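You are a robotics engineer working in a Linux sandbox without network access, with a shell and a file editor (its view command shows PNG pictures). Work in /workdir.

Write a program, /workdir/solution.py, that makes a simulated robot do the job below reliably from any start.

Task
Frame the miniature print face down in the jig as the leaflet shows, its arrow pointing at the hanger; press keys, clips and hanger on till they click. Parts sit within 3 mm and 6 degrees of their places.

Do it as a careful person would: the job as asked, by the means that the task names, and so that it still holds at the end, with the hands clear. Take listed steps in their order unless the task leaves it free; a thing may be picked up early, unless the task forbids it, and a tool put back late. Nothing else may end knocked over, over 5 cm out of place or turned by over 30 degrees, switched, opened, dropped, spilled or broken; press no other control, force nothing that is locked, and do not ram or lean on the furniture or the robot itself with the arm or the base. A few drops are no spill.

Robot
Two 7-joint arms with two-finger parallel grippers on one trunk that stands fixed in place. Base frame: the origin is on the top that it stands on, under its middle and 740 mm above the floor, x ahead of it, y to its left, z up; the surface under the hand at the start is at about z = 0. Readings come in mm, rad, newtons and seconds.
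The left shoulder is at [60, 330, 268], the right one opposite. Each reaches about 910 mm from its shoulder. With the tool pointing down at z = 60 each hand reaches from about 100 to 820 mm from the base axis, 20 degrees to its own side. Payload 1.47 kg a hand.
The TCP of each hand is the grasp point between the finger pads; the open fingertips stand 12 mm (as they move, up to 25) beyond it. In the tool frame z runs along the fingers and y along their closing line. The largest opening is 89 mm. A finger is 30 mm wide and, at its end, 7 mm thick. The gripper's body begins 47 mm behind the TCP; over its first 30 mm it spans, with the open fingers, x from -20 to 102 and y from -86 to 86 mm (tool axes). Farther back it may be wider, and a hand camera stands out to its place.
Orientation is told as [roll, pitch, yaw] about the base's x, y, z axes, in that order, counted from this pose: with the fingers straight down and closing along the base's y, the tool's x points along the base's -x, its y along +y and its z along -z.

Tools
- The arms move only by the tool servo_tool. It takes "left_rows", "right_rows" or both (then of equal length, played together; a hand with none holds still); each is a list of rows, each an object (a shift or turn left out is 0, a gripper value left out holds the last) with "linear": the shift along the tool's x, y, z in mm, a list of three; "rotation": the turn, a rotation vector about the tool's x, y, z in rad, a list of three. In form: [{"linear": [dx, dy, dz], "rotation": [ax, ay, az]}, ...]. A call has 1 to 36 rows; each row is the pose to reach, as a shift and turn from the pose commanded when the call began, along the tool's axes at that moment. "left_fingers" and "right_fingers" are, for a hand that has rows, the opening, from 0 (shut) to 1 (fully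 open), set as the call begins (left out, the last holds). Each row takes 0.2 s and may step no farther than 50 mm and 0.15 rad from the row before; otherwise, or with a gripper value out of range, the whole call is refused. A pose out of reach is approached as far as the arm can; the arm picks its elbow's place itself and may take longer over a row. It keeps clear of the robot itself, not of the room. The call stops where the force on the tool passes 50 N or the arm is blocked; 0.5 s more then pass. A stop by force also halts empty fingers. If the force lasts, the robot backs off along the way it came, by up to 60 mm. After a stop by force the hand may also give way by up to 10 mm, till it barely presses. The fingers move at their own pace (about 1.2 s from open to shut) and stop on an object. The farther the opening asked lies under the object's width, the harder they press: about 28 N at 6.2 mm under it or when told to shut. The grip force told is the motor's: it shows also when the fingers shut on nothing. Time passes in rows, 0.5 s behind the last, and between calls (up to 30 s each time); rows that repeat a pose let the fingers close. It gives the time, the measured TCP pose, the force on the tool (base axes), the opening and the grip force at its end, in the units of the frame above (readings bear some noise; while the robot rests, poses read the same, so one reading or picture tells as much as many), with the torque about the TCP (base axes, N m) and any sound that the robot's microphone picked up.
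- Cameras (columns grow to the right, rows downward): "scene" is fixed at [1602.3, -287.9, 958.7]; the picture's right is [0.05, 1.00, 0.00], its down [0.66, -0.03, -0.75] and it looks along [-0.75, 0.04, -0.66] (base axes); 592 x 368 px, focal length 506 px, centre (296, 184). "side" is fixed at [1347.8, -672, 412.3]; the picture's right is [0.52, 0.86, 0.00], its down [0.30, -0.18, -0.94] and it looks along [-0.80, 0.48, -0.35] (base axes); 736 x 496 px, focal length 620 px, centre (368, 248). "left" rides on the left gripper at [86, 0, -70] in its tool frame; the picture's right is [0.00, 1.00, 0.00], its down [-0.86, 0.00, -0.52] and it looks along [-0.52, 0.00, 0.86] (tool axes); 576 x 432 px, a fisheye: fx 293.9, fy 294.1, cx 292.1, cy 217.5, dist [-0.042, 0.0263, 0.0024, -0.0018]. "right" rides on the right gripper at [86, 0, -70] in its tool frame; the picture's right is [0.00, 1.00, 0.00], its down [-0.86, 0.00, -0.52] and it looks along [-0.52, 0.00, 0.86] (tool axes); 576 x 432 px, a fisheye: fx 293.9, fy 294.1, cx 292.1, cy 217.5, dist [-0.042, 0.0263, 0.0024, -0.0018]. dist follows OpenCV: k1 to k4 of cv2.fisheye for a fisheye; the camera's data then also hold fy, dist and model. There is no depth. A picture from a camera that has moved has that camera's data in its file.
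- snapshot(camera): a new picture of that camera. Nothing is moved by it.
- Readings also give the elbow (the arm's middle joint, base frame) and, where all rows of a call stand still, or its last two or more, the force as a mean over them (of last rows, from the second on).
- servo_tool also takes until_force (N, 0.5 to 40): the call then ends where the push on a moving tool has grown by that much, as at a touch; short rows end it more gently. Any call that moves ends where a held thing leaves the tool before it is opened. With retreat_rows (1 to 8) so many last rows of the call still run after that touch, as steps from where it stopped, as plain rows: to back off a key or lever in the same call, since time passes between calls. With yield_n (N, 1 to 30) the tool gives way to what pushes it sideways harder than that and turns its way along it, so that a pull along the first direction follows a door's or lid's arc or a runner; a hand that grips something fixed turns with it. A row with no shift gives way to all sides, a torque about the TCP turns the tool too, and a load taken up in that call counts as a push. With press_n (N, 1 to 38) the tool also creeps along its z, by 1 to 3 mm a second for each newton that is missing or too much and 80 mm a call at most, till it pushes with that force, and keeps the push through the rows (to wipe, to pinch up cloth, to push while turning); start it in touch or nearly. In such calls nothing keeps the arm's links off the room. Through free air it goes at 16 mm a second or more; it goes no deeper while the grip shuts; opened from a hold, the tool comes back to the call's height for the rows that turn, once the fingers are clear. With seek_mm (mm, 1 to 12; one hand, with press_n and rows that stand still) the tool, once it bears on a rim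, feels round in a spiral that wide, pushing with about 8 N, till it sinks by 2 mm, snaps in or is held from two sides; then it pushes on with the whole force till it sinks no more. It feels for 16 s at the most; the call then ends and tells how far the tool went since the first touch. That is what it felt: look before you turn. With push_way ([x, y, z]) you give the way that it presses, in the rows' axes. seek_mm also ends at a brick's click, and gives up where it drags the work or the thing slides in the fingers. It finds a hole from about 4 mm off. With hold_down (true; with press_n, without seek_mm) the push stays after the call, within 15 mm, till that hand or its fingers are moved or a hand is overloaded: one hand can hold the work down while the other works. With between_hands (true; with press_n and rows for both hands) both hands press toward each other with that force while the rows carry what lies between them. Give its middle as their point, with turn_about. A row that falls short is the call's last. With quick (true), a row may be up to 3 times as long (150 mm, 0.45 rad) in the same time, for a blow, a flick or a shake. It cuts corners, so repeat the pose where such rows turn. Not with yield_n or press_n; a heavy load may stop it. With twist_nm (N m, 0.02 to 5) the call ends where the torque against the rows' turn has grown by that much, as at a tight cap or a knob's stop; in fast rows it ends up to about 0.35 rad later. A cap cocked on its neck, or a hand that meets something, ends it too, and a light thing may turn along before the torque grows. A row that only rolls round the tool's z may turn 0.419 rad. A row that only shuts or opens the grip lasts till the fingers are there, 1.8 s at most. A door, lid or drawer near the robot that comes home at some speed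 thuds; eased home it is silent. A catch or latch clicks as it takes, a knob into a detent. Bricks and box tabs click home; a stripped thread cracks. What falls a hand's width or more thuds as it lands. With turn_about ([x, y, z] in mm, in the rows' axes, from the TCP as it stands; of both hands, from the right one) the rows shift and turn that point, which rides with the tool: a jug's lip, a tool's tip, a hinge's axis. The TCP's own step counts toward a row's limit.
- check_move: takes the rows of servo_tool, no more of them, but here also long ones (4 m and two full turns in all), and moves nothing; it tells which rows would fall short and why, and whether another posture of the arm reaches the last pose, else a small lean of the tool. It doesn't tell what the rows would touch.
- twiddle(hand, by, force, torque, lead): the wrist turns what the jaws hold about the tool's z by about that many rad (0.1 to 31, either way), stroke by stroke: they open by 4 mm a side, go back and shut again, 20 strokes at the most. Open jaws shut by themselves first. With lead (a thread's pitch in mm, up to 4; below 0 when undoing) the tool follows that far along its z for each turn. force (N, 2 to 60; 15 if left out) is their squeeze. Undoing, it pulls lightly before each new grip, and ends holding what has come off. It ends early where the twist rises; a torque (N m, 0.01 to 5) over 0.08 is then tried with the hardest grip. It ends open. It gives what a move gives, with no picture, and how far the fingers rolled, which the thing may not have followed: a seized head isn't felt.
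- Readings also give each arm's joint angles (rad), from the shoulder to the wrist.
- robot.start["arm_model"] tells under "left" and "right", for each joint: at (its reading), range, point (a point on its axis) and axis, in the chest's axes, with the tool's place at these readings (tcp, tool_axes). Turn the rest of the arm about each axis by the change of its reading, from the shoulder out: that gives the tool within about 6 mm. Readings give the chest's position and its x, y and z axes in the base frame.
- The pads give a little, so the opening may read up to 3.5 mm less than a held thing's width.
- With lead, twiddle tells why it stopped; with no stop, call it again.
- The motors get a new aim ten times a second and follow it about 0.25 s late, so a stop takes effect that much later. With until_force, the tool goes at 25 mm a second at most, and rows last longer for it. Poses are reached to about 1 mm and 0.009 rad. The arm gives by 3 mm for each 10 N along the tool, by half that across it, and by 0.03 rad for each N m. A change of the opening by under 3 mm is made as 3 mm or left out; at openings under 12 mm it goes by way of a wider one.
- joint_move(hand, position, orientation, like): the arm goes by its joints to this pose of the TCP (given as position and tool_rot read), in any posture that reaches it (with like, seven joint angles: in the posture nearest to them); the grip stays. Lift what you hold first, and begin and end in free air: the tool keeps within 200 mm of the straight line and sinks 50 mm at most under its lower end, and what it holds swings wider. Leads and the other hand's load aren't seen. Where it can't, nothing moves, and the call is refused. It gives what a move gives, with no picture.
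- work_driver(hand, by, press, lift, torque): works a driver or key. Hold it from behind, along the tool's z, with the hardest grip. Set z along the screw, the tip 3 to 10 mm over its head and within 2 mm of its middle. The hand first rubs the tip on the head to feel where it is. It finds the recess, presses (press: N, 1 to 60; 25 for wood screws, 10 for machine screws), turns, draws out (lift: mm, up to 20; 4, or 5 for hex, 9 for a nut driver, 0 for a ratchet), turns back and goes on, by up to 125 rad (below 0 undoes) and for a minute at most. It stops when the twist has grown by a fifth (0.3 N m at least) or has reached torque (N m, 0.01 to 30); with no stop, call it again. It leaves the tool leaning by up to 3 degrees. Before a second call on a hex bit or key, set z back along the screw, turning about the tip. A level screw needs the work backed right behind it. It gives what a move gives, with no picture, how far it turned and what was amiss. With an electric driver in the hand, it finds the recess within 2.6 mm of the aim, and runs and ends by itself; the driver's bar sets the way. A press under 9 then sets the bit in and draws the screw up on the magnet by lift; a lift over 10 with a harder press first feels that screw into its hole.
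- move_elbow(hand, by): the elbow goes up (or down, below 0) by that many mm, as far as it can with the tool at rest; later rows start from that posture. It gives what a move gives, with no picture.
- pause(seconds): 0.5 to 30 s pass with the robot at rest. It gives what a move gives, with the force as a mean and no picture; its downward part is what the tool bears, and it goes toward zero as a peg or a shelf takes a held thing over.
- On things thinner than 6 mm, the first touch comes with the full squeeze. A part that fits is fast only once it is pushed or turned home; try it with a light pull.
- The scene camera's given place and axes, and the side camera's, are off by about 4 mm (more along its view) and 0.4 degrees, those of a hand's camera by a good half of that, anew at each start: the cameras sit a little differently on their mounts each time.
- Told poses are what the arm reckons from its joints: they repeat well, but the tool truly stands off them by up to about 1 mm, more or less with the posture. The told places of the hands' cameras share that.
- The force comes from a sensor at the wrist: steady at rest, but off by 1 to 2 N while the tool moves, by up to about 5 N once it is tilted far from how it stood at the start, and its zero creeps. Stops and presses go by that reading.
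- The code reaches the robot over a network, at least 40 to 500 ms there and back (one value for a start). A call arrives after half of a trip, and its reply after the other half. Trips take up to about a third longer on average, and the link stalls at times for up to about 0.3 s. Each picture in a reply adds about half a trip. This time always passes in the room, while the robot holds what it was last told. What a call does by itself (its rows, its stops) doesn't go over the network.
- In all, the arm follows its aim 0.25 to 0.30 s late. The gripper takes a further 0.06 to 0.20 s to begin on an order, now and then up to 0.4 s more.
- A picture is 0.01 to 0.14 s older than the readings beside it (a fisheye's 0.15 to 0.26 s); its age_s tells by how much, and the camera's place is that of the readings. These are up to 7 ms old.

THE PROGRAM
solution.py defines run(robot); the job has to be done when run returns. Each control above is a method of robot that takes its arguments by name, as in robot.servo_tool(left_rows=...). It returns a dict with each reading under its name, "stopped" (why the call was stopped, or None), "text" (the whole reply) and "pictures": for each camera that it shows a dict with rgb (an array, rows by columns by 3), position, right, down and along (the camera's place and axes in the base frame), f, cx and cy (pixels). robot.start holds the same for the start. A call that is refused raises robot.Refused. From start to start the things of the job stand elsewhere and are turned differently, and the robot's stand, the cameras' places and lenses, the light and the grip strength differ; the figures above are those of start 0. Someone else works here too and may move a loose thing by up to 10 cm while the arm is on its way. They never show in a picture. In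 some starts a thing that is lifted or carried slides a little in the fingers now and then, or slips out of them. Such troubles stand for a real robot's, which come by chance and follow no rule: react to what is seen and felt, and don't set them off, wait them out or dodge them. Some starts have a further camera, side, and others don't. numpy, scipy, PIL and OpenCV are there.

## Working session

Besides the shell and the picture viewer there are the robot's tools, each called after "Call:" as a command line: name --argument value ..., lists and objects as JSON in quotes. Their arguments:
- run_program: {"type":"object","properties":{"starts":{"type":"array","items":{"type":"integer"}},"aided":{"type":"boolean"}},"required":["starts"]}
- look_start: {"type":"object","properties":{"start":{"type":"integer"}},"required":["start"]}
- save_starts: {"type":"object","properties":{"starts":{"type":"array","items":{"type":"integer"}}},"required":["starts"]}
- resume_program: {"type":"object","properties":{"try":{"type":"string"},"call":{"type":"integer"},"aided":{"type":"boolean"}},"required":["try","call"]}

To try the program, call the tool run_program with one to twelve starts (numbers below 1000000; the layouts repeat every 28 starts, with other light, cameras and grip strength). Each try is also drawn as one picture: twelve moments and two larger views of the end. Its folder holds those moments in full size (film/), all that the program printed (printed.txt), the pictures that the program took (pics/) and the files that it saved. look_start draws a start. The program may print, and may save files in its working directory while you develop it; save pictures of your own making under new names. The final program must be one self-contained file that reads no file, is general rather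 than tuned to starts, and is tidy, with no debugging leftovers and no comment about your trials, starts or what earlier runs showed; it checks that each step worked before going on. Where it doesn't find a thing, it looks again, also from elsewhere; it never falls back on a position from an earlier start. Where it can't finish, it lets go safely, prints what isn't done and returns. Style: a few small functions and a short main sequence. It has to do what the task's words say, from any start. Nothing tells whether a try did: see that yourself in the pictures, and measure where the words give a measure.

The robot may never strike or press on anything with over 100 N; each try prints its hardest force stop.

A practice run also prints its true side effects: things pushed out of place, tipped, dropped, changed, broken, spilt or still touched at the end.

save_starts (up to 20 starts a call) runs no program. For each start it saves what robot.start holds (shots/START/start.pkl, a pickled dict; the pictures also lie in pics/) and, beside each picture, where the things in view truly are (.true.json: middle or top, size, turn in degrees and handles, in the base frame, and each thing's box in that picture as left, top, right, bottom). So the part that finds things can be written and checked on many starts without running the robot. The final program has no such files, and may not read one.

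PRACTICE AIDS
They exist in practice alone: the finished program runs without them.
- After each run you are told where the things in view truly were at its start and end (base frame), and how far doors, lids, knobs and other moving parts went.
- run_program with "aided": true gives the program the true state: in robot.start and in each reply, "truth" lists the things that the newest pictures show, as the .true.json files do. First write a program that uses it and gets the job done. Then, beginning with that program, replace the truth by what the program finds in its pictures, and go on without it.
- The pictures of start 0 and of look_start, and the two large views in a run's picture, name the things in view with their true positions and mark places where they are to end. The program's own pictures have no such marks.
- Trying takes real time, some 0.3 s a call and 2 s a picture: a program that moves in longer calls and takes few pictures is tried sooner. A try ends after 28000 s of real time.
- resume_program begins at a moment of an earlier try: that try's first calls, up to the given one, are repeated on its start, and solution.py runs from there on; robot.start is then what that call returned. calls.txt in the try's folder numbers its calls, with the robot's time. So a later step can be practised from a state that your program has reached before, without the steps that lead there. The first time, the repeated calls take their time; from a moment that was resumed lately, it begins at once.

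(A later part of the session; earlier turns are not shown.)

```bash
cd /workdir; ls; ls dev; wc -l dev/*.py; ls runs 2>/dev/null | head
```

```text
dev
pics
runs
shots
solution.py
start0
fingers0.py
fit0.py
head.py
kin0.py
lib.py
p1_geom.py
p2_view.py
sheet.py
x24.pkl
   32 dev/fingers0.py
   94 dev/fit0.py
   45 dev/head.py
    7 dev/kin0.py
   54 dev/lib.py
  184 dev/p1_geom.py
  133 dev/p2_view.py
   10 dev/sheet.py
  559 total
003_start24
004_start24
005_start24
006_start24
007_start24
```

```bash
cd /workdir; cat dev/p1_geom.py; cat dev/p2_view.py
```

```text
"""Frames a miniature print face down in the jig, step by step as the leaflet shows.

Lengths are mm. A pose is a 4 x 4 matrix in the base frame. A part's frame lies in the middle of
its underside with x along it. A hand's frame lies at the TCP, x toward its camera, z toward the wrist.
"""
from dataclasses import dataclass
from itertools import product

import cv2
import numpy as np
from scipy.ndimage import gaussian_filter1d
from scipy.spatial.transform import Rotation
from scipy.stats import qmc

BOARD_Z = 9.0
BOARD_HALF = (170.0, 380.0)
PLATE_H, RAIL_H, LIP_H = 14.0, 18.0, 6.0
FULL_OPEN = 89.0


class Trouble(Exception):
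    """A step didn't work out."""


# ---------------------------------------------------------------- poses

def pose(x=0.0, y=0.0, z=0.0, yaw=0.0, pitch=0.0, roll=0.0):
    return frame((x, y, z), Rotation.from_euler("xyz", [roll, pitch, yaw]).as_matrix())


def frame(position, axes):
    result = np.eye(4)
    result[:3, :3], result[:3, 3] = axes, position
    return result


def step(six):
    """Pose from a shift and a rotation vector."""
    return frame(six[:3], cv2.Rodrigues(np.array(six[3:], float))[0])


def six_of(place):
    return np.r_[place[:3, 3], Rotation.from_matrix(place[:3, :3]).as_rotvec()]


def apply(place, points):
    return np.asarray(points, float) @ place[:3, :3].T + place[:3, 3]


def between(first, second, share):
    return first @ step(share * six_of(inv(first) @ second))


def raised(place, by):
    return pose(z=by) @ place


def yaw_of(place):
    return np.arctan2(place[1, 0], place[0, 0])


def tilt_of(place):
    return np.arccos(np.clip(place[2, 2], -1, 1))


def apart(first, second):
    return np.hypot(*(first[:2, 3] - second[:2, 3]))


def wrap(angle, period=2 * np.pi):
    return (angle + period / 2) % period - period / 2


inv = np.linalg.inv


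# ---------------------------------------------------------------- shapes

def box(half_x, half_y, x=0.0, y=0.0):
    return np.array([(1, 1), (-1, 1), (-1, -1), (1, -1)]) * (half_x, half_y) + (x, y)


def disc(radius, x=0.0):
    angles = np.arange(20) * np.pi / 10
    return radius * np.c_[np.cos(angles), np.sin(angles)] + (x, 0)


class Shape:
    """A solid made of upright prisms (outline, bottom, top), less any holes right through it."""
    CELL = 0.2

    def __init__(self, prisms, holes=(), spacing=2.0, skip=lambda points: np.zeros(len(points), bool)):
        self.prisms = [(self._anticlockwise(outline), low, high) for outline, low, high in prisms]
        self.holes = [(self._anticlockwise(outline)[::-1], low, high) for outline, low, high in holes]
        corners = np.vstack([outline for outline, _, _ in self.prisms])
        self.low, self.high = corners.min(0) - 1, corners.max(0) + 1
        self.height = max(high for _, _, high in self.prisms)
        self.radius = np.hypot(*corners.T).max()
        self._rasterise()
        edges = np.vstack([self._edges(*prism, spacing) for prism in self.prisms + self.holes])
        buried = self.contains(edges[:, :3] + 0.6 * (edges[:, 6:9] + edges[:, 9:]))
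        self.edges = edges[~buried & ~skip(edges[:, :3])]

    @staticmethod
    def _anticlockwise(outline):
        outline = np.array(outline, float)
        return outline if cv2.contourArea(outline.astype(np.float32), True) > 0 else outline[::-1]

    def _rasterise(self):
        size = tuple(((self.high - self.low) / self.CELL).astype(int)[::-1])
        self.under, self.top = np.full(size, np.inf, np.float32), np.full(size, -np.inf, np.float32)
        for outline, low, high in self.prisms:
            mask = np.zeros(size, np.uint8)
            for polygon, value in [(outline, 1)] + [(hole[0], 0) for hole in self.holes]:
                cv2.fillPoly(mask, [np.round((polygon - self.low) / self.CELL).astype(np.int32)], value)
            inside = cv2.erode(mask, np.ones((3, 3), np.uint8)) > 0
            self.under[inside] = np.minimum(self.under[inside], low)
            self.top[inside] = np.maximum(self.top[inside], high)

    @staticmethod
    def _edges(outline, low, high, spacing):
        """Rows of point, direction and the normals of the two faces that meet there."""
        sides = np.roll(outline, -1, 0) - outline
        lengths = np.hypot(*sides.T)
        along = np.c_[sides / lengths[:, None], np.zeros(len(sides))]
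        out = np.cross(along, (0, 0, 1))
        shares = lambda length: (np.arange(max(1, int(length / spacing))) + 1) / (max(1, int(length / spacing)) + 1)
        rows = []
        for k, corner in enumerate(outline):
            for share, (z, up) in product(shares(lengths[k]), ((low, -1), (high, 1))):
                rows.append(np.r_[corner + share * sides[k], z, along[k], out[k], 0, 0, up])
            for share in shares(high - low) if high - low > 3 else ():
                rows.append(np.r_[corner, low + share * (high - low), 0, 0, 1, out[k - 1], out[k]])
        return np.array(rows)

    def span(self, points):
        """Underside and top of the solid over each point."""
        cells = np.round((points[..., :2] - self.low) / self.CELL).astype(int)
        col, row = (np.clip(cells[..., k], 0, self.top.shape[1 - k] - 1) for k in (0, 1))
        return self.under[row, col], self.top[row, col]

    def contains(self, points):
        under, top = self.span(points)
        return (points[..., 2] > under - 0.01) & (points[..., 2] < top - 0.1)

    def hides(self, points, eye):
        """Which points (own frame) the solid hides from an eye above it."""
        rays = (eye - points) / np.maximum(eye[2] - points[:, 2:], 1)
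        start = np.maximum(points[:, 2:] + 0.4, min(low for _, low, _ in self.prisms))
        heights = start + np.linspace(0, 1, 40) ** 1.5 * np.maximum(self.height - start, 0)
        return self.contains(points[:, None] + (heights - points[:, 2:])[..., None] * rays[:, None]).any(1)

    def seen_edges(self, eye):
        points, _, first, second = np.split(self.edges, 4, axis=1)
        facing = [((eye - points) * normal).sum(1) > 0 for normal in (first, second)]
        upright = self.edges[:, 5] == 1
        edges = self.edges[np.where(upright, facing[0] ^ facing[1], facing[0] | facing[1])]
        return edges[~self.hides(edges[:, :3], eye)]


def rail_shape(half):
    """A mitred rail: pin in the middle, half a key pocket in each end, the lip on the +y side."""
    pocket = apply(pose(half - 14.9, -0.1, yaw=-3 * np.pi / 4),
                   [(0, 3.5, 0), (9.6, 6.25, 0), (9.6, -6.25, 0), (0, -3.5, 0)])[:, :2]
    end = np.vstack([(half, -15), pocket, (half - 30, 15)])
    lip = [(half - 30, 15), (half - 35, 20), (35 - half, 20), (30 - half, 15)]
    return Shape([(np.vstack([end, end[::-1] * (-1, 1)]), 0, RAIL_H), (lip, 0, LIP_H), (disc(2), RAIL_H, RAIL_H + 6)],
                 skip=lambda points: points[:, 2] > RAIL_H)


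def jig_shape():
    corner = np.array([(91.4, 24.4), (91.4, 58.8), (50.5, 58.8), (50.5, 74.1), (106.7, 74.1), (106.7, 24.4)])
    corners = [(corner * signs, PLATE_H, PLATE_H + 8) for signs in product((1, -1), repeat=2)]
    return Shape([(box(106.7, 74.1), 0, PLATE_H)] + corners, spacing=3, skip=lambda points: points[:, 2] < PLATE_H)


def tip_depth(opening):
    """How far the fingertips stand beyond the TCP."""
    return np.interp(opening, [0, 12, 20, 30, 45, 55, 70, 89], [25.0, 25.3, 25.4, 25.2, 23.9, 22.2, 18.9, 12.4])


KEY_OUTLINE = [(9.25, 5.75), (0, 2.9), (-9.25, 5.75), (-9.25, -5.75), (0, -2.9), (9.25, -5.75)]
TONGUE_OUTLINE = np.vstack([disc(6)[5:16], disc(4, 21)[15:], disc(4, 21)[:6]])
SHEET_OUTLINE = box(60, 27.5)


# ---------------------------------------------------------------- pictures

CAMERA_IN_HAND = frame((85.7, 0, 70.4), np.c_[(0, -1, 0), (-0.8559, 0, 0.5171), (-0.5171, 0, -0.8559)])


class View:
    """A picture and where it was taken from. A hand's picture also tells where the hand stood."""

    def __init__(self, picture, mount=CAMERA_IN_HAND, opening=None):
        self.rgb = np.asarray(picture["rgb"], np.float32)
        self.lens = picture
        axes = np.c_[picture["right"], picture["down"], picture["along"]]
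        self.place = frame(picture["position"], Rotation.from_matrix(axes).as_matrix())
        self.hand = self.place @ inv(CAMERA_IN_HAND)
        self.free = np.zeros(self.rgb.shape[:2], np.uint8)
        self.free[4:-4, 4:-4] = 1
        if opening is not None:
            self.place = self.hand @ mount
            self._mask_hand(opening)

    def _mask_hand(self, opening):
        rows, cols = np.indices(self.free.shape)
        self.free[(np.hypot(cols - self.lens["cx"], rows - self.lens["cy"]) > 1.06 * self.lens["f"])] = 0
        tip, gap = -tip_depth(opening), opening / 2
        blocks = [((-15, 15), (gap - 0.7, gap + 7.7), (tip - 0.7, tip + 38)),
                  ((-9, 9), (gap, gap + 14), (tip + 12, tip + 45)),
                  ((-18, 18), (gap, gap + 21), (tip + 32, 60)),
                  ((-15, 18), (gap + 15, 90), (tip + 40, 70)),
                  ((-20, 21), (-1, 50), (46, 70))]
        for (xs, ys, zs), side in product(blocks, (1, -1)):
            corners = np.array(list(product(xs, np.linspace(*ys, 4) * side, zs)))
            outline = cv2.convexHull(np.round(self.project(apply(self.hand, corners))).astype(np.int32))
            cv2.fillConvexPoly(self.free, outline, 0)

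    def project(self, points):
        x, y, z = np.moveaxis(apply(inv(self.place), points), -1, 0)
        lens = self.lens
        if lens.get("model") == "fisheye":
            radius = np.hypot(x, y) + 1e-9
            angle = np.minimum(np.arctan2(radius, z), 1.5)
            scale = angle * np.polyval(np.r_[np.asarray(lens["dist"])[::-1], 1], angle ** 2) / radius
        else:
            scale = 1 / np.maximum(z, 1e-3)
        return np.stack([lens["cx"] + lens["f"] * x * scale, lens["cy"] + lens.get("fy", lens["f"]) * y * scale], -1)

    def sees(self, points):
        return read(self.free, self.project(points), cv2.INTER_NEAREST) > 0


def read(image, pixels, method=cv2.INTER_LINEAR):
    flat = np.clip(pixels, -99, 9999).astype(np.float32)
    flat = flat if flat.ndim == 3 else flat.reshape(-1, 1, 2)
    if not flat.size:
        return np.zeros(pixels.shape[:-1] + image.shape[2:])
    return cv2.remap(image, flat, None, method).reshape(pixels.shape[:-1] + image.shape[2:])


# ---------------------------------------------------------------- fitting shapes to edges

SUBSTEP = 0.5
CLEAR_EDGE = 6.0
TRIALS = 2 * qmc.Halton(6, scramble=False).random(3000) - 1


def edge_profiles(view, shape, place, others, reach):
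    """Edge strength across each visible model edge, and how a small move of the shape shifts that edge."""
    edges = shape.seen_edges(apply(inv(place), view.place[:3, 3]))
    points = apply(place, edges[:, :3])
    shown = view.sees(points)
    for other, where in others:
        shown &= ~other.hides(apply(inv(where), points), apply(inv(where), view.place[:3, 3]))
    edges, pixels = edges[shown], view.project(points[shown])
    along = view.project(apply(place, edges[:, :3] + 0.1 * edges[:, 3:6])) - pixels
    along /= np.linalg.norm(along, axis=1, keepdims=True) + 1e-9
    across = along[:, ::-1] * (1, -1)
    moves = np.diag([0.1] * 3 + [0.001] * 3)
    slopes = np.stack([((view.project(apply(place @ step(move), edges[:, :3])) - pixels) * across).sum(1) / move.sum()
                       for move in moves], 1)
    count = int(reach / SUBSTEP) + 4
    lines = pixels[:, None] + (np.arange(-count, count + 1) * SUBSTEP)[:, None] * across[:, None]
    colours = sum(read(view.rgb, lines + k * along[:, None], cv2.INTER_CUBIC) for k in (-1, 0, 1)) / 3
    strength = np.linalg.norm(gaussian_filter1d(colours, 0.6 / SUBSTEP, axis=1, order=1), axis=2) / SUBSTEP
    return strength * read(view.free, lines, cv2.INTER_NEAREST), slopes


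def nearest_edges(strength, reach):
    """Offset in pixels of the likeliest edge in each profile, and its weight."""
    offsets = (np.arange(strength.shape[1]) - strength.shape[1] // 2) * SUBSTEP
    left, middle, right = strength[:, :-2], strength[:, 1:-1], strength[:, 2:]
    peaks = (middle > left) & (middle >= right) & (np.minimum(left, right) > 0) & (abs(offsets[1:-1]) <= reach)
    merit = peaks * np.minimum(middle, 4 * CLEAR_EDGE) * np.exp(-(offsets[1:-1] / reach) ** 2)
    best = (np.arange(len(strength)), merit.argmax(1))
    bend = np.minimum(left[best] - 2 * middle[best] + right[best], -1e-6)
    found = offsets[best[1] + 1] + SUBSTEP * (left[best] - right[best]) / (2 * bend)
    return found * peaks[best], peaks[best] * np.clip(middle[best] / CLEAR_EDGE - 0.7, 0, 1)


@dataclass
class Fit:
    place: np.ndarray
    support: float = 0.0
    count: int = 0


def fit(views, shape, guess, spread, others=()):
    """Moves the shape onto the edges in the views. spread: how far off the guess may be, per axis and turn."""
    spread = np.maximum(spread, 1e-5)

    def profiles(place, reach):
        found = [edge_profiles(view, shape, place, others, reach) for view in views]
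        return np.vstack([strength for strength, _ in found]), np.vstack([slopes for _, slopes in found])

    strength, slopes = profiles(guess, 16)
    if len(strength) < 8:
        return Fit(guess)
    trials = np.vstack([np.zeros(6), TRIALS]) * spread
    columns = np.clip(np.round(trials @ slopes.T / SUBSTEP) + strength.shape[1] // 2, 0, strength.shape[1] - 1)
    softened = gaussian_filter1d(np.sqrt(np.minimum(strength, 5 * CLEAR_EDGE)), 1.0, axis=1)
    scores = softened[np.arange(len(strength)), columns.astype(int)].mean(1) - 0.02 * ((trials / spread) ** 2).sum(1)
    move = trials[scores.argmax()]
    for reach in (3.0, 2.0, 1.5, 1.5):
        strength, slopes = profiles(guess @ step(move), reach)
        offsets, weights = nearest_edges(strength, reach)
        change = np.zeros(6)
        for _ in range(4):
            trust = weights / (1 + ((offsets - slopes @ change) / (reach / 3)) ** 2)
            weighted = slopes.T * trust * min(1.0, 60 / max(weights.sum(), 1)) / 0.5 ** 2
            change = np.linalg.solve(weighted @ slopes + np.diag(4 / spread ** 2), weighted @ offsets - 4 * move / spread ** 2)
        move = move + change
    agree = weights * (abs(offsets - slopes @ change) < 0.9)
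    return Fit(guess @ step(move), agree.sum() / max(len(agree), 1), len(agree))
```

```bash
cd /workdir; cat dev/lib.py; cat dev/head.py; cat dev/kin0.py; cat dev/sheet.py
```

```text
import numpy as np, cv2, json, pickle, glob
from scipy.spatial.transform import Rotation as Rot
def load_pic(path):
    d=json.load(open(path.replace('.png','.json')))
    p={k:(np.array(v) if isinstance(v,list) else v) for k,v in d.items()}
    p['rgb']=cv2.imread(path)[:,:,::-1].copy()
    return p
def project(p,X):
    X=np.asarray(X,float); d=X-p['position']
    x,y,z=d@p['right'],d@p['down'],d@p['along']
    if 'dist' in p:
        r=np.hypot(x,y)+1e-9; t=np.arctan2(r,z); k=p['dist']; t2=t*t
        s=t*(1+t2*(k[0]+t2*(k[1]+t2*(k[2]+t2*k[3]))))/r
        return np.stack([p['cx']+p['f']*x*s,p['cy']+p['fy']*y*s],-1)
    return np.stack([p['cx']+p['f']*x/z,p['cy']+p['f']*y/z],-1)
def ray(p,uv):
    uv=np.asarray(uv,float)
    x=(uv[...,0]-p['cx'])/p['f']; y=(uv[...,1]-p['cy'])/p.get('fy',p['f'])
    if 'dist' in p:
        rd=np.hypot(x,y)+1e-12; t=rd.copy(); k=p['dist']
        for _ in range(12):
            t2=t*t; t=rd/(1+t2*(k[0]+t2*(k[1]+t2*(k[2]+t2*k[3]))))
        x,y,z=x/rd*np.sin(t),y/rd*np.sin(t),np.cos(t)
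    else: z=np.ones_like(x)
    d=x[...,None]*p['right']+y[...,None]*p['down']+z[...,None]*p['along']
    return d/np.linalg.norm(d,axis=-1,keepdims=True)
def on_plane(p,uv,z):
    d=ray(p,uv); t=(z-p['position'][2])/d[...,2]
    return p['position']+d*t[...,None]
def tri(obs):
    A=np.zeros((3,3));b=np.zeros(3)
    for p,uv in obs:
        d=ray(p,uv);M=np.eye(3)-np.outer(d,d);A+=M;b+=M@p['position']
    X=np.linalg.solve(A,b)
    return X,[np.round(project(p,X)-uv,1).tolist() for p,uv in obs]
def ortho(p,c,ex,ey,w,h,res,interp=cv2.INTER_CUBIC):
    gx,gy=np.meshgrid((np.arange(int(w/res))+.5)*res-w/2,(np.arange(int(h/res))+.5)*res-h/2)
    X=np.asarray(c,float)+gx[...,None]*np.asarray(ex)+gy[...,None]*np.asarray(ey)
    uv=project(p,X).astype(np.float32)
    return cv2.remap(p['rgb'],uv[...,0],uv[...,1],interp)
def save(path,rgb): cv2.imwrite(path,np.ascontiguousarray(rgb[:,:,::-1]))
def grid(img,w,h,res,step=10):
    img=img.copy()
    for x in np.arange(-(w//2//step)*step,w/2,step):
        c=int((x+w/2)/res); img[::4,min(c,img.shape[1]-1)]=(255,0,0) if x==0 else (0,0,255)
        cv2.putText(img,str(int(x)),(c+2,12),0,.4,(0,0,0),1)
    for y in np.arange(-(h//2//step)*step,h/2,step):
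        c=int((y+h/2)/res); img[min(c,img.shape[0]-1),::4]=(255,0,0) if y==0 else (0,0,255)
        cv2.putText(img,str(int(-y)),(2,c-2),0,.4,(0,0,0),1)
    return img
def top(p,c,yaw,w,h,res,g=10):
    a=np.radians(yaw);ex=np.array([np.cos(a),np.sin(a),0]);ey=np.array([np.sin(a),-np.cos(a),0])
    im=ortho(p,c,ex,ey,w,h,res)
    return grid(im,w,h,res,g) if g else im
import numpy as np, cv2, pickle, time
from scipy.spatial.transform import Rotation as Rot
np.set_printoptions(precision=2,suppress=True,linewidth=200)
R0=np.diag([-1.,1,-1])
def rpy(r,p,y): return Rot.from_euler('xyz',[r,p,y]).as_matrix()@R0
U=np.array([1,-1,0])/2**.5;V=np.array([1,1,0])/2**.5;Z=np.array([0,0,1.])
class Bot:
    def __init__(s,robot):
        s.r=robot; s.last=robot.start; s.cmd={h:s.pose(h) for h in('left','right')}
    def pose(s,h):
        return np.array(s.last[h+'_position']),rpy(*s.last[h+'_tool_rot'])
    def rows(s,h,p,R,step=40,turn=0.13):
        p0,Ra=s.cmd[h]; d=Ra.T@(np.array(p,float)-p0); w=Rot.from_matrix(Ra.T@R).as_rotvec()
        n=int(max(1,np.ceil(np.linalg.norm(d)/step),np.ceil(np.linalg.norm(w)/turn)))
        return [dict(linear=(d*k/n).tolist(),rotation=(w*k/n).tolist()) for k in range(1,n+1)]
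    def go(s,h,p,R=None,fingers=None,step=40,hold=0,tag='',**kw):
        R=s.cmd[h][1] if R is None else R; p=np.array(p,float)
        rows=s.rows(h,p,R,step); rows+=rows[-1:]*hold
        a={h+'_rows':rows}
        if fingers is not None: a[h+'_fingers']=fingers/89
        t=time.time()
        s.last=s.r.servo_tool(**a,**kw); s.cmd[h]=(p,R)
        s.show(h,tag,t)
        if s.last['stopped'] or kw: s.cmd[h]=(s.pose(h)[0],R)
        return s.last
    def show(s,h,tag,t):
        p,R=s.cmd[h];q,Q=s.pose(h);L=s.last
        known=('time_s','left_','right_','chest','left joints','right joints')
        print(tag,h[0],p,'err',q-p,1000*Rot.from_matrix(Q@R.T).as_rotvec().round(3),'F',L[h+'_contact_force'],'w',L[h+'_gripper_width'],L[h+'_finger_force'],'t',L['time_s'],round(time.time()-t,1),[l[:130] for l in L['text'].split('\n') if not l.startswith(known)] or '')
    def by(s,h,d,**kw): return s.go(h,s.cmd[h][0]+d,**kw)
    def snap(s,c): return s.r.snapshot(camera=c)['pictures'][c]
    def jm(s,h,p,R,like=None):
        t=time.time()
        e=Rot.from_matrix(R@R0).as_euler('xyz')
        kw={} if like is None else dict(like=list(map(float,like)))
        try: s.last=s.r.joint_move(hand=h,position=list(map(float,p)),orientation=e.tolist(),**kw)
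        except s.r.Refused as x: print('REFUSED',x); return
        s.cmd[h]=(np.array(p,float),R);s.show(h,'jm',t);print(s.last[h+'_joint angles'],s.last[h+'_elbow'])
    def view(s,h,target,dist,R,**kw):
        along=R@np.array([-0.515,0,0.857]); c=np.array(target,float)-dist*along
        s.go(h,c-R@np.array([86,0,-70.]),R,**kw); return s.snap(h)

def tip(w): return np.interp(w,[0,12,20,30,45,55,70,89],[25,25.3,25.4,25.2,23.9,22.2,18.9,12.4])
def axes(z,x):
    z=np.array(z,float);x=np.array(x,float);return np.c_[x,np.cross(z,x),z]
from lib import *
R0=np.diag([-1.,1,-1])
def fk(m,q):
    T=np.eye(4);out=[]
    for p,a,q0,qq in zip(m['point'],m['axis'],m['at'],q):
        S=np.eye(4);a=np.array(a);S[:3,:3]=Rot.from_rotvec(a/np.linalg.norm(a)*(qq-q0)).as_matrix();S[:3,3]=p-S[:3,:3]@p;T=T@S;out.append(T)
    return out
import sys,glob,cv2,numpy as np
# usage: sheet.py rundir first last [cols] [scale]
d=sorted(glob.glob('/workdir/runs/%s*'%sys.argv[1]))[-1]
fs=[f for f in sorted(glob.glob(d+'/pics/*.png'),key=lambda f:(int(f.split('/')[-1].split('_')[0]),f)) if '/000_' not in f]
a,b=int(sys.argv[2]),int(sys.argv[3]);c=int(sys.argv[4]) if len(sys.argv)>4 else 4;k=float(sys.argv[5]) if len(sys.argv)>5 else .75
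ims=[]
for i,f in list(enumerate(fs))[a:b]:
    im=cv2.resize(cv2.imread(f),(int(576*k),int(432*k)),interpolation=cv2.INTER_AREA);cv2.putText(im,'%d %s'%(i,f.split('/')[-1][:-4]),(3,14),0,.5,(0,0,255),2);ims.append(im)
while len(ims)%c: ims.append(ims[0]*0)
cv2.imwrite('/tmp/a.png',np.vstack([np.hstack(ims[i:i+c]) for i in range(0,len(ims),c)]));print(d,len(fs))
```

View /workdir/start0/pics/000_side.png

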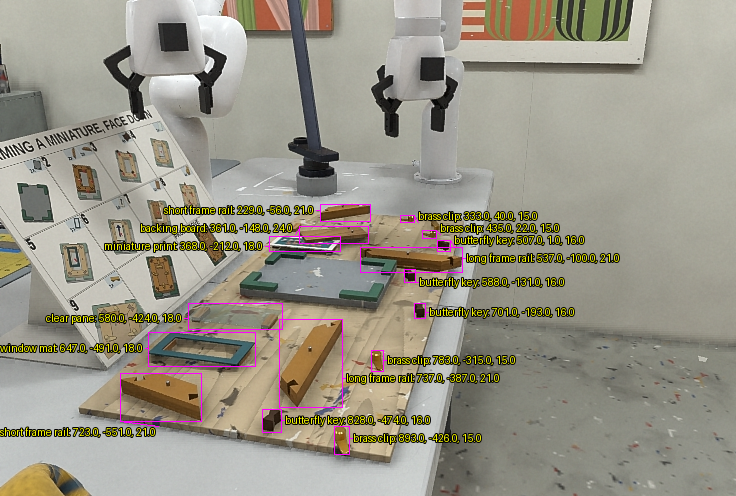

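```bash
cd /workdir; cat dev/fingers0.py; cat dev/fit0.py; ls runs/006_start24 runs/006_start24/pics | head -80; ls shots/3 shots/3/pics; cat shots/3/pics/000_scene.true.json | head -c 1500
```

```text
from fit0 import *
import fit0
fs=sorted(glob.glob('../runs/006_start24/pics/0*_right.png'))[1:];P=[load_pic(f) for f in fs]
W=[88.9,69.9,54.9,44.7,29.9,20.0,12.0,6.0,0]
CAM=T_of((85.7,0,70.4),np.c_[(0,-1,0),(-0.8559,0,0.5171),(-0.5171,0,-0.8559)])
tip=lambda w:np.interp(w,[0,12,20,30,45,55,70,89],[25,25.3,25.4,25.2,23.9,22.2,18.9,12.4])
def lines(x,w,dz):
    L=[]
    for s in(1,-1):
        g=w/2;t=-tip(w)+dz
        def seg(a,b,n=8):
            a=np.array(a,float)*[1,s,1];b=np.array(b,float)*[1,s,1];L.append(np.c_[np.linspace(a,b,n),np.tile((b-a)/np.linalg.norm(b-a),(n,1))])
        seg((x['hw'],g+3,t),(x['hw'],g+6,t),4)
        seg((x['hw'],g+x['th'],t+2),(x['hw'],g+x['th'],t+14))
        if w>25:
            seg((10,g+x['pg'],t+x['pz']),(-10,g+x['pg'],t+x['pz']))
            seg((-x['pw'],g+x['pg'],t+4),(-x['pw'],g+x['pg'],t+20))
    return np.vstack(L)
x=dict(m0=-.3,m1=-1.1,m2=1.6,m3=.07,m4=.3,m5=.1,hw=15,th=7,pg=0,pz=.5,pw=14.5,**{'d%d'%i:0 for i in range(9)})
def run(x,free):
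  for R in(6,4,3,2,1.5,1.5):
    obs=[]
    for i,(p,w) in enumerate(zip(P[18:],W)):
        H=T_of(p['position'],np.c_[p['right'],p['down'],p['along']])@np.linalg.inv(CAM);L=lines(x,w,x['d%d'%i])
        obs.append((p,w,H,*measure(cam(p,[x['m%d'%k] for k in range(6)]),L[:,:3]@H[:3,:3].T+H[:3,3],L[:,3:]@H[:3,:3].T,R)))
    def res(v):
        y=dict(x);y.update(zip(free,v));m=[y['m%d'%k] for k in range(6)]
        return np.concatenate([(((project(cam(p,m),lines(y,w,y['d%d'%i])[:,:3]@H[:3,:3].T+H[:3,3])-uv)*n).sum(1))[ok] for i,(p,w,H,uv,n,ok) in enumerate(obs)]+[np.array(m[3:])/2,[y['d4']*10+y['d5']*10+y['d3']*10]])
    s=least_squares(res,[x[k] for k in free],loss='cauchy',f_scale=R/5);x.update(zip(free,s.x))
  print({k:round(float(x[k]),2) for k in free},np.median(abs(s.fun)));return x
M=['m%d'%i for i in range(6)]
x=run(x,M);x=run(x,M+['th','pg','pz','pw']+['d%d'%i for i in range(9)])
from lib import *
from scipy.optimize import least_squares
from scipy.ndimage import gaussian_filter1d
def T_of(p,R):
    T=np.eye(4);T[:3,:3]=R;T[:3,3]=p;return T
def twist(v): return T_of(v[:3],Rot.from_rotvec(np.array(v[3:])/100).as_matrix())
def cam(p,m):
    T=T_of(p['position'],np.c_[p['right'],p['down'],p['along']])@twist(m)
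    q=dict(p);q['position']=T[:3,3];q['right'],q['down'],q['along']=T[:3,:3].T;return q
def samples(prisms,counts=None,step=2.0):
    P=[];D=[];C=[]
    for poly,z0,z1,lv in prisms:
        poly=np.array(poly,float)
        for a,b in zip(poly,np.roll(poly,-1,0)):
            L=np.linalg.norm(b-a); n=max(1,int(L/step)) if counts is None else counts[len(C)]; C.append(n)
            f=(np.arange(n)+1)/(n+1)
            for z in ([z1] if lv==1 else [z0,z1]):
                P.append(np.c_[a+f[:,None]*(b-a),np.full(n,z)]);D.append(np.tile(np.r_[(b-a)/L,0],(n,1)))
    return np.vstack(P),np.vstack(D),C
def inside(prisms,X,m=0.15):
    out=np.zeros(X.shape[:-1],bool)
    for poly,z0,z1,_ in prisms:
        poly=np.array(poly,float);o=poly.min(0)-1
        im=np.zeros(tuple(((poly.max(0)+1-o)*10).astype(int)[::-1]),np.uint8);cv2.fillPoly(im,[np.round((poly-o)*10).astype(np.int32)],1);im=cv2.erode(im,np.ones((5,5)))
        ij=np.round((X[...,:2]-o)*10).astype(int);ok=(ij>=0).all(-1)&(ij<im.shape[::-1]).all(-1)&(X[...,2]>z0-.01)&(X[...,2]<z1-m)
        out[ok]|=im[ij[ok][:,1],ij[ok][:,0]]>0
    return out
def measure(p,X,D,R):
    uv=project(p,X);t=project(p,X+D*.1)-uv;t/=np.linalg.norm(t,axis=1,keepdims=True);n=t[:,::-1]*[1,-1]
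    s=np.arange(-R-3,R+3.01,.25);img=p['rgb'].astype(np.float32);pr=0
    for k in(-1,0,1):
        g=(uv[:,None]+s[None,:,None]*n[:,None]+k*t[:,None]).astype(np.float32);pr=pr+cv2.remap(img,g[...,0],g[...,1],cv2.INTER_CUBIC)/3
    G=np.linalg.norm(gaussian_filter1d(pr,2.4,axis=1,order=1),axis=2)*4
    pk=(G[:,1:-1]>G[:,:-2])&(G[:,1:-1]>=G[:,2:])&(abs(s[1:-1])<=R)
    k=np.argmax(pk*np.minimum(G[:,1:-1],25)*np.exp(-.5*(s[1:-1]/R*1.5)**2),1)+1;i=np.arange(len(X))
    a,b,c=G[i,k-1],G[i,k],G[i,k+1];o=s[k]+.25*.5*(a-c)/np.minimum(a-2*b+c,-1e-6)
    ok=pk[i,k-1]&(b>6)
    return uv+n*o[:,None],n,ok
def clear_of_hand(uv):
    x,y=uv.T;return (np.hypot(x-292,y-217)<310)&(y>6)&(y<390)&~((y>260)&(abs(x-292)>92))&(x>6)&(x<570)
def bundle(items,x0,free,mount_free=True,Rs=(5,3,2,1.5,1.5),verbose=True):
    """items: list of (fn(x)->(prisms,T), pics)"""
    x=dict(x0)
    for R in Rs:
        obs=[]
        for fn,pics in items:
            pr,T=fn(x);P,D,C=samples(pr);o=[]
            for p in pics:
                q=cam(p,[x['m%d'%i] for i in range(6)]);c=np.linalg.solve(T,np.r_[q['position'],1])[:3]
                d=c-P;d/=np.linalg.norm(d,axis=1,keepdims=True)
                vis=~inside(pr,P[:,None]+d[:,None]*np.arange(.5,30,.5)[None,:,None]).any(1)
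                X=P@T[:3,:3].T+T[:3,3];vis&=clear_of_hand(project(q,X))
                idx=np.where(vis)[0]
                if len(idx)<3: continue
                uv,n,ok=measure(q,X[idx],D[idx]@T[:3,:3].T,R);o.append((p,idx[ok],uv[ok],n[ok]))
            obs.append((fn,C,o))
        def res(v,split=False):
            y=dict(x);y.update(zip(free,v));r=[]
            for fn,C,o in obs:
                pr,T=fn(y);X=samples(pr,C)[0]@T[:3,:3].T+T[:3,3]
                for p,idx,uv,n in o: r.append(((project(cam(p,[y['m%d'%i] for i in range(6)]),X[idx])-uv)*n).sum(1))
            return r if split else np.concatenate(r)
        s=least_squares(res,[x[k] for k in free],loss='cauchy',f_scale=R/5,diff_step=None,max_nfev=15);x.update(zip(free,s.x))
    if verbose:
        print({k:round(float(x[k]),2) for k in free});print([(len(r),round(float(np.median(abs(r))),2)) for r in res(s.x,True) if len(r)])
    return x
def pose(x,k): return T_of([x[k+'x'],x[k+'y'],x[k+'z']],Rot.from_euler('z',x[k+'a'],degrees=True).as_matrix())
def jig(x):
    a,b,w,c,d,h=x['a'],x['b'],x['w'],x['c'],x['d'],x['h']
    L=np.array([(c,b),(a,b),(a,d),(a+w,d),(a+w,b+w),(c,b+w)])
    return [(L*[sx,sy],0,h,1) for sx in(1,-1) for sy in(1,-1)]+[([(a+w,b+w),(-a-w,b+w),(-a-w,-b-w),(a+w,-b-w)],-12,0,1)],pose(x,'j')
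def railpoly(x,L):
    s=2**-.5;m=np.array([-s,s]);n=np.array([-s,-s]);c=np.array([L,-15])+m*x['pc']
    half=[(L,-15),c-m*x['pn'],c-m*x['pw']+n*x['pl'],c+m*x['pw']+n*x['pl'],c+m*x['pn'],(L-x['rw'],x['rw']-15)]
    half=np.array(half,float);return np.vstack([half,half[::-1]*[-1,1]])
def lrail(x): return [(railpoly(x,x['L']),-20,0,1)],pose(x,'l')
def srail(x): return [(railpoly(x,x['S']),-20,0,1)],pose(x,'s')
def rect(a,b): return [(a,b),(-a,b),(-a,-b),(a,-b)]
def prnt(x): return [(rect(x['pa'],x['pb']),-2,0,1)],pose(x,'p')
def key(x):
    l,w,n=x['kl'],x['kw'],x['kn'];return [([(l,w),(0,n),(-l,w),(-l,-w),(0,-n),(l,-w)],-14,0,2)],pose(x,'k')
if __name__=='__main__':
    fs=sorted(glob.glob('../runs/005_start24/pics/0*_right.png'))[1:];P=[load_pic(f) for f in fs]
    x=dict(m0=0,m1=0,m2=0,m3=0,m4=0,m5=0,jx=530,jy=-261,jz=21,ja=-45,a=58.5,b=91,w=16,c=24,d=50,h=10,
      lx=407,ly=-53,lz=29,la=135,L=90.5,S=58,rw=30,pc=21.2,pn=3.5,pw=6,pl=9.5,sx=206,sy=-68.5,sz=29,sa=-124,px=368,py=-212,pz=19,pa=27.5,pb=60,
      kx=629,ky=-150,kz=23,ka=166,kl=9.5,kw=5.7,kn=3)
    x['ppx']=0
    def prnt(x): return [(rect(27.5,60),-2,0,1)],T_of([x['px'],x['py'],x['pz']],Rot.from_euler('z',x['pyaw'],degrees=True).as_matrix())
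    x['pyaw']=135
    items=[(jig,[P[i] for i in(0,1,2,3,11,12,13,14)]),(lrail,[P[i] for i in(4,5,6,7,8,9)]),(srail,[P[i] for i in (22,23,24)]),(prnt,[P[i] for i in(19,20,21,6,7,8)]),(key,[P[i] for i in(11,12,13,14,15)])]
    poses='jx jy jz ja lx ly lz la sx sy sz sa px py pz pyaw kx ky ka'.split();M=['m%d'%i for i in range(6)]
    x=bundle(items,x,poses+M,Rs=(6,4,3))
    x=bundle(items,x,poses+M+'a b w c d h L S rw pc pn pw pl kl kw kn kz'.split(),Rs=(2,1.5,1.5))
    pickle.dump(x,open('x24.pkl','wb'))
runs/006_start24:
calls.txt
film
film.png
pics
printed.txt
solution.py

runs/006_start24/pics:
000_left.json
000_left.png
000_right.json
000_right.png
000_scene.json
000_scene.png
000_side.json
000_side.png
005_right.json
005_right.png
006_right.json
006_right.png
008_right.json
008_right.png
011_right.json
011_right.png
012_right.json
012_right.png
014_right.json
014_right.png
016_right.json
016_right.png
017_right.json
017_right.png
020_right.json
020_right.png
022_right.json
022_right.png
023_right.json
023_right.png
025_right.json
025_right.png
028_right.json
028_right.png
029_right.json
029_right.png
031_right.json
031_right.png
033_right.json
033_right.png
034_right.json
034_right.png
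037_right.json
037_right.png
056_right.json
056_right.png
062_right.json
062_right.png
067_right.json
067_right.png
072_right.json
072_right.png
077_right.json
077_right.png
081_right.json
081_right.png
086_right.json
086_right.png
091_right.json
091_right.png
096_right.json
096_right.png
shots/3:
pics
start.pkl

shots/3/pics:
000_left.json
000_left.png
000_left.true.json
000_right.json
000_right.png
000_right.true.json
000_scene.json
000_scene.png
000_scene.true.json
000_side.json
000_side.png
000_side.true.json
{"time_s": 0.0, "things": [{"name": "short frame rail", "centre": [763.0, -536.0, 21.0], "size": [116.0, 35.0, 24.0], "yaw": -66.0, "tilt": 0, "foot_top_z": [9.0, 33.0], "box": [156, 219, 200, 245]}, {"name": "long frame rail", "centre": [737.0, -387.0, 21.0], "size": [181.0, 35.0, 24.0], "yaw": 135.0, "tilt": 0, "foot_top_z": [9.0, 33.0], "box": [216, 204, 268, 253]}, {"name": "short frame rail", "centre": [216.0, -62.0, 21.0], "size": [116.0, 35.0, 24.0], "yaw": 62.0, "tilt": 0, "foot_top_z": [9.0, 33.0], "box": [326, 73, 359, 91]}, {"name": "long frame rail", "centre": [405.0, -55.0, 21.0], "size": [181.0, 35.0, 24.0], "yaw": 135.0, "tilt": 0, "foot_top_z": [9.0, 33.0], "box": [336, 108, 375, 145]}, {"name": "clear pane", "centre": [580.0, -424.0, 18.0], "size": [55.0, 120.0, 2.0], "yaw": 135.0, "tilt": 0, "foot_top_z": [17.0, 19.0], "box": [208, 157, 250, 192]}, {"name": "window mat", "centre": [647.0, -491.0, 18.0], "size": [55.0, 120.0, 2.0], "yaw": 135.0, "tilt": 0, "foot_top_z": [17.0, 19.0], "box": [181, 176, 224, 215]}, {"name": "miniature print", "centre": [368.0, -212.0, 18.0], "size": [55.0, 120.0, 2.0], "yaw": 135.0, "tilt": 1, "foot_top_z": [17.0, 20.0], "box": [281, 101, 321, 130]}, {"name": "backing board", "centre": [327.0, -167.0, 24.0], "size":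 [55.0, 120.0, 12.0], "yaw": -162.0, "tilt": 1, "foot_top_z": [17.0, 32.0], "box": [294, 94, 335, 116]}, {"name": "butterfly key", "centre": [683.0, -566.0, 16.0], "size": [22.0, 22.0, 14.0], "yaw": 84.0, "tilt": 0, 
```

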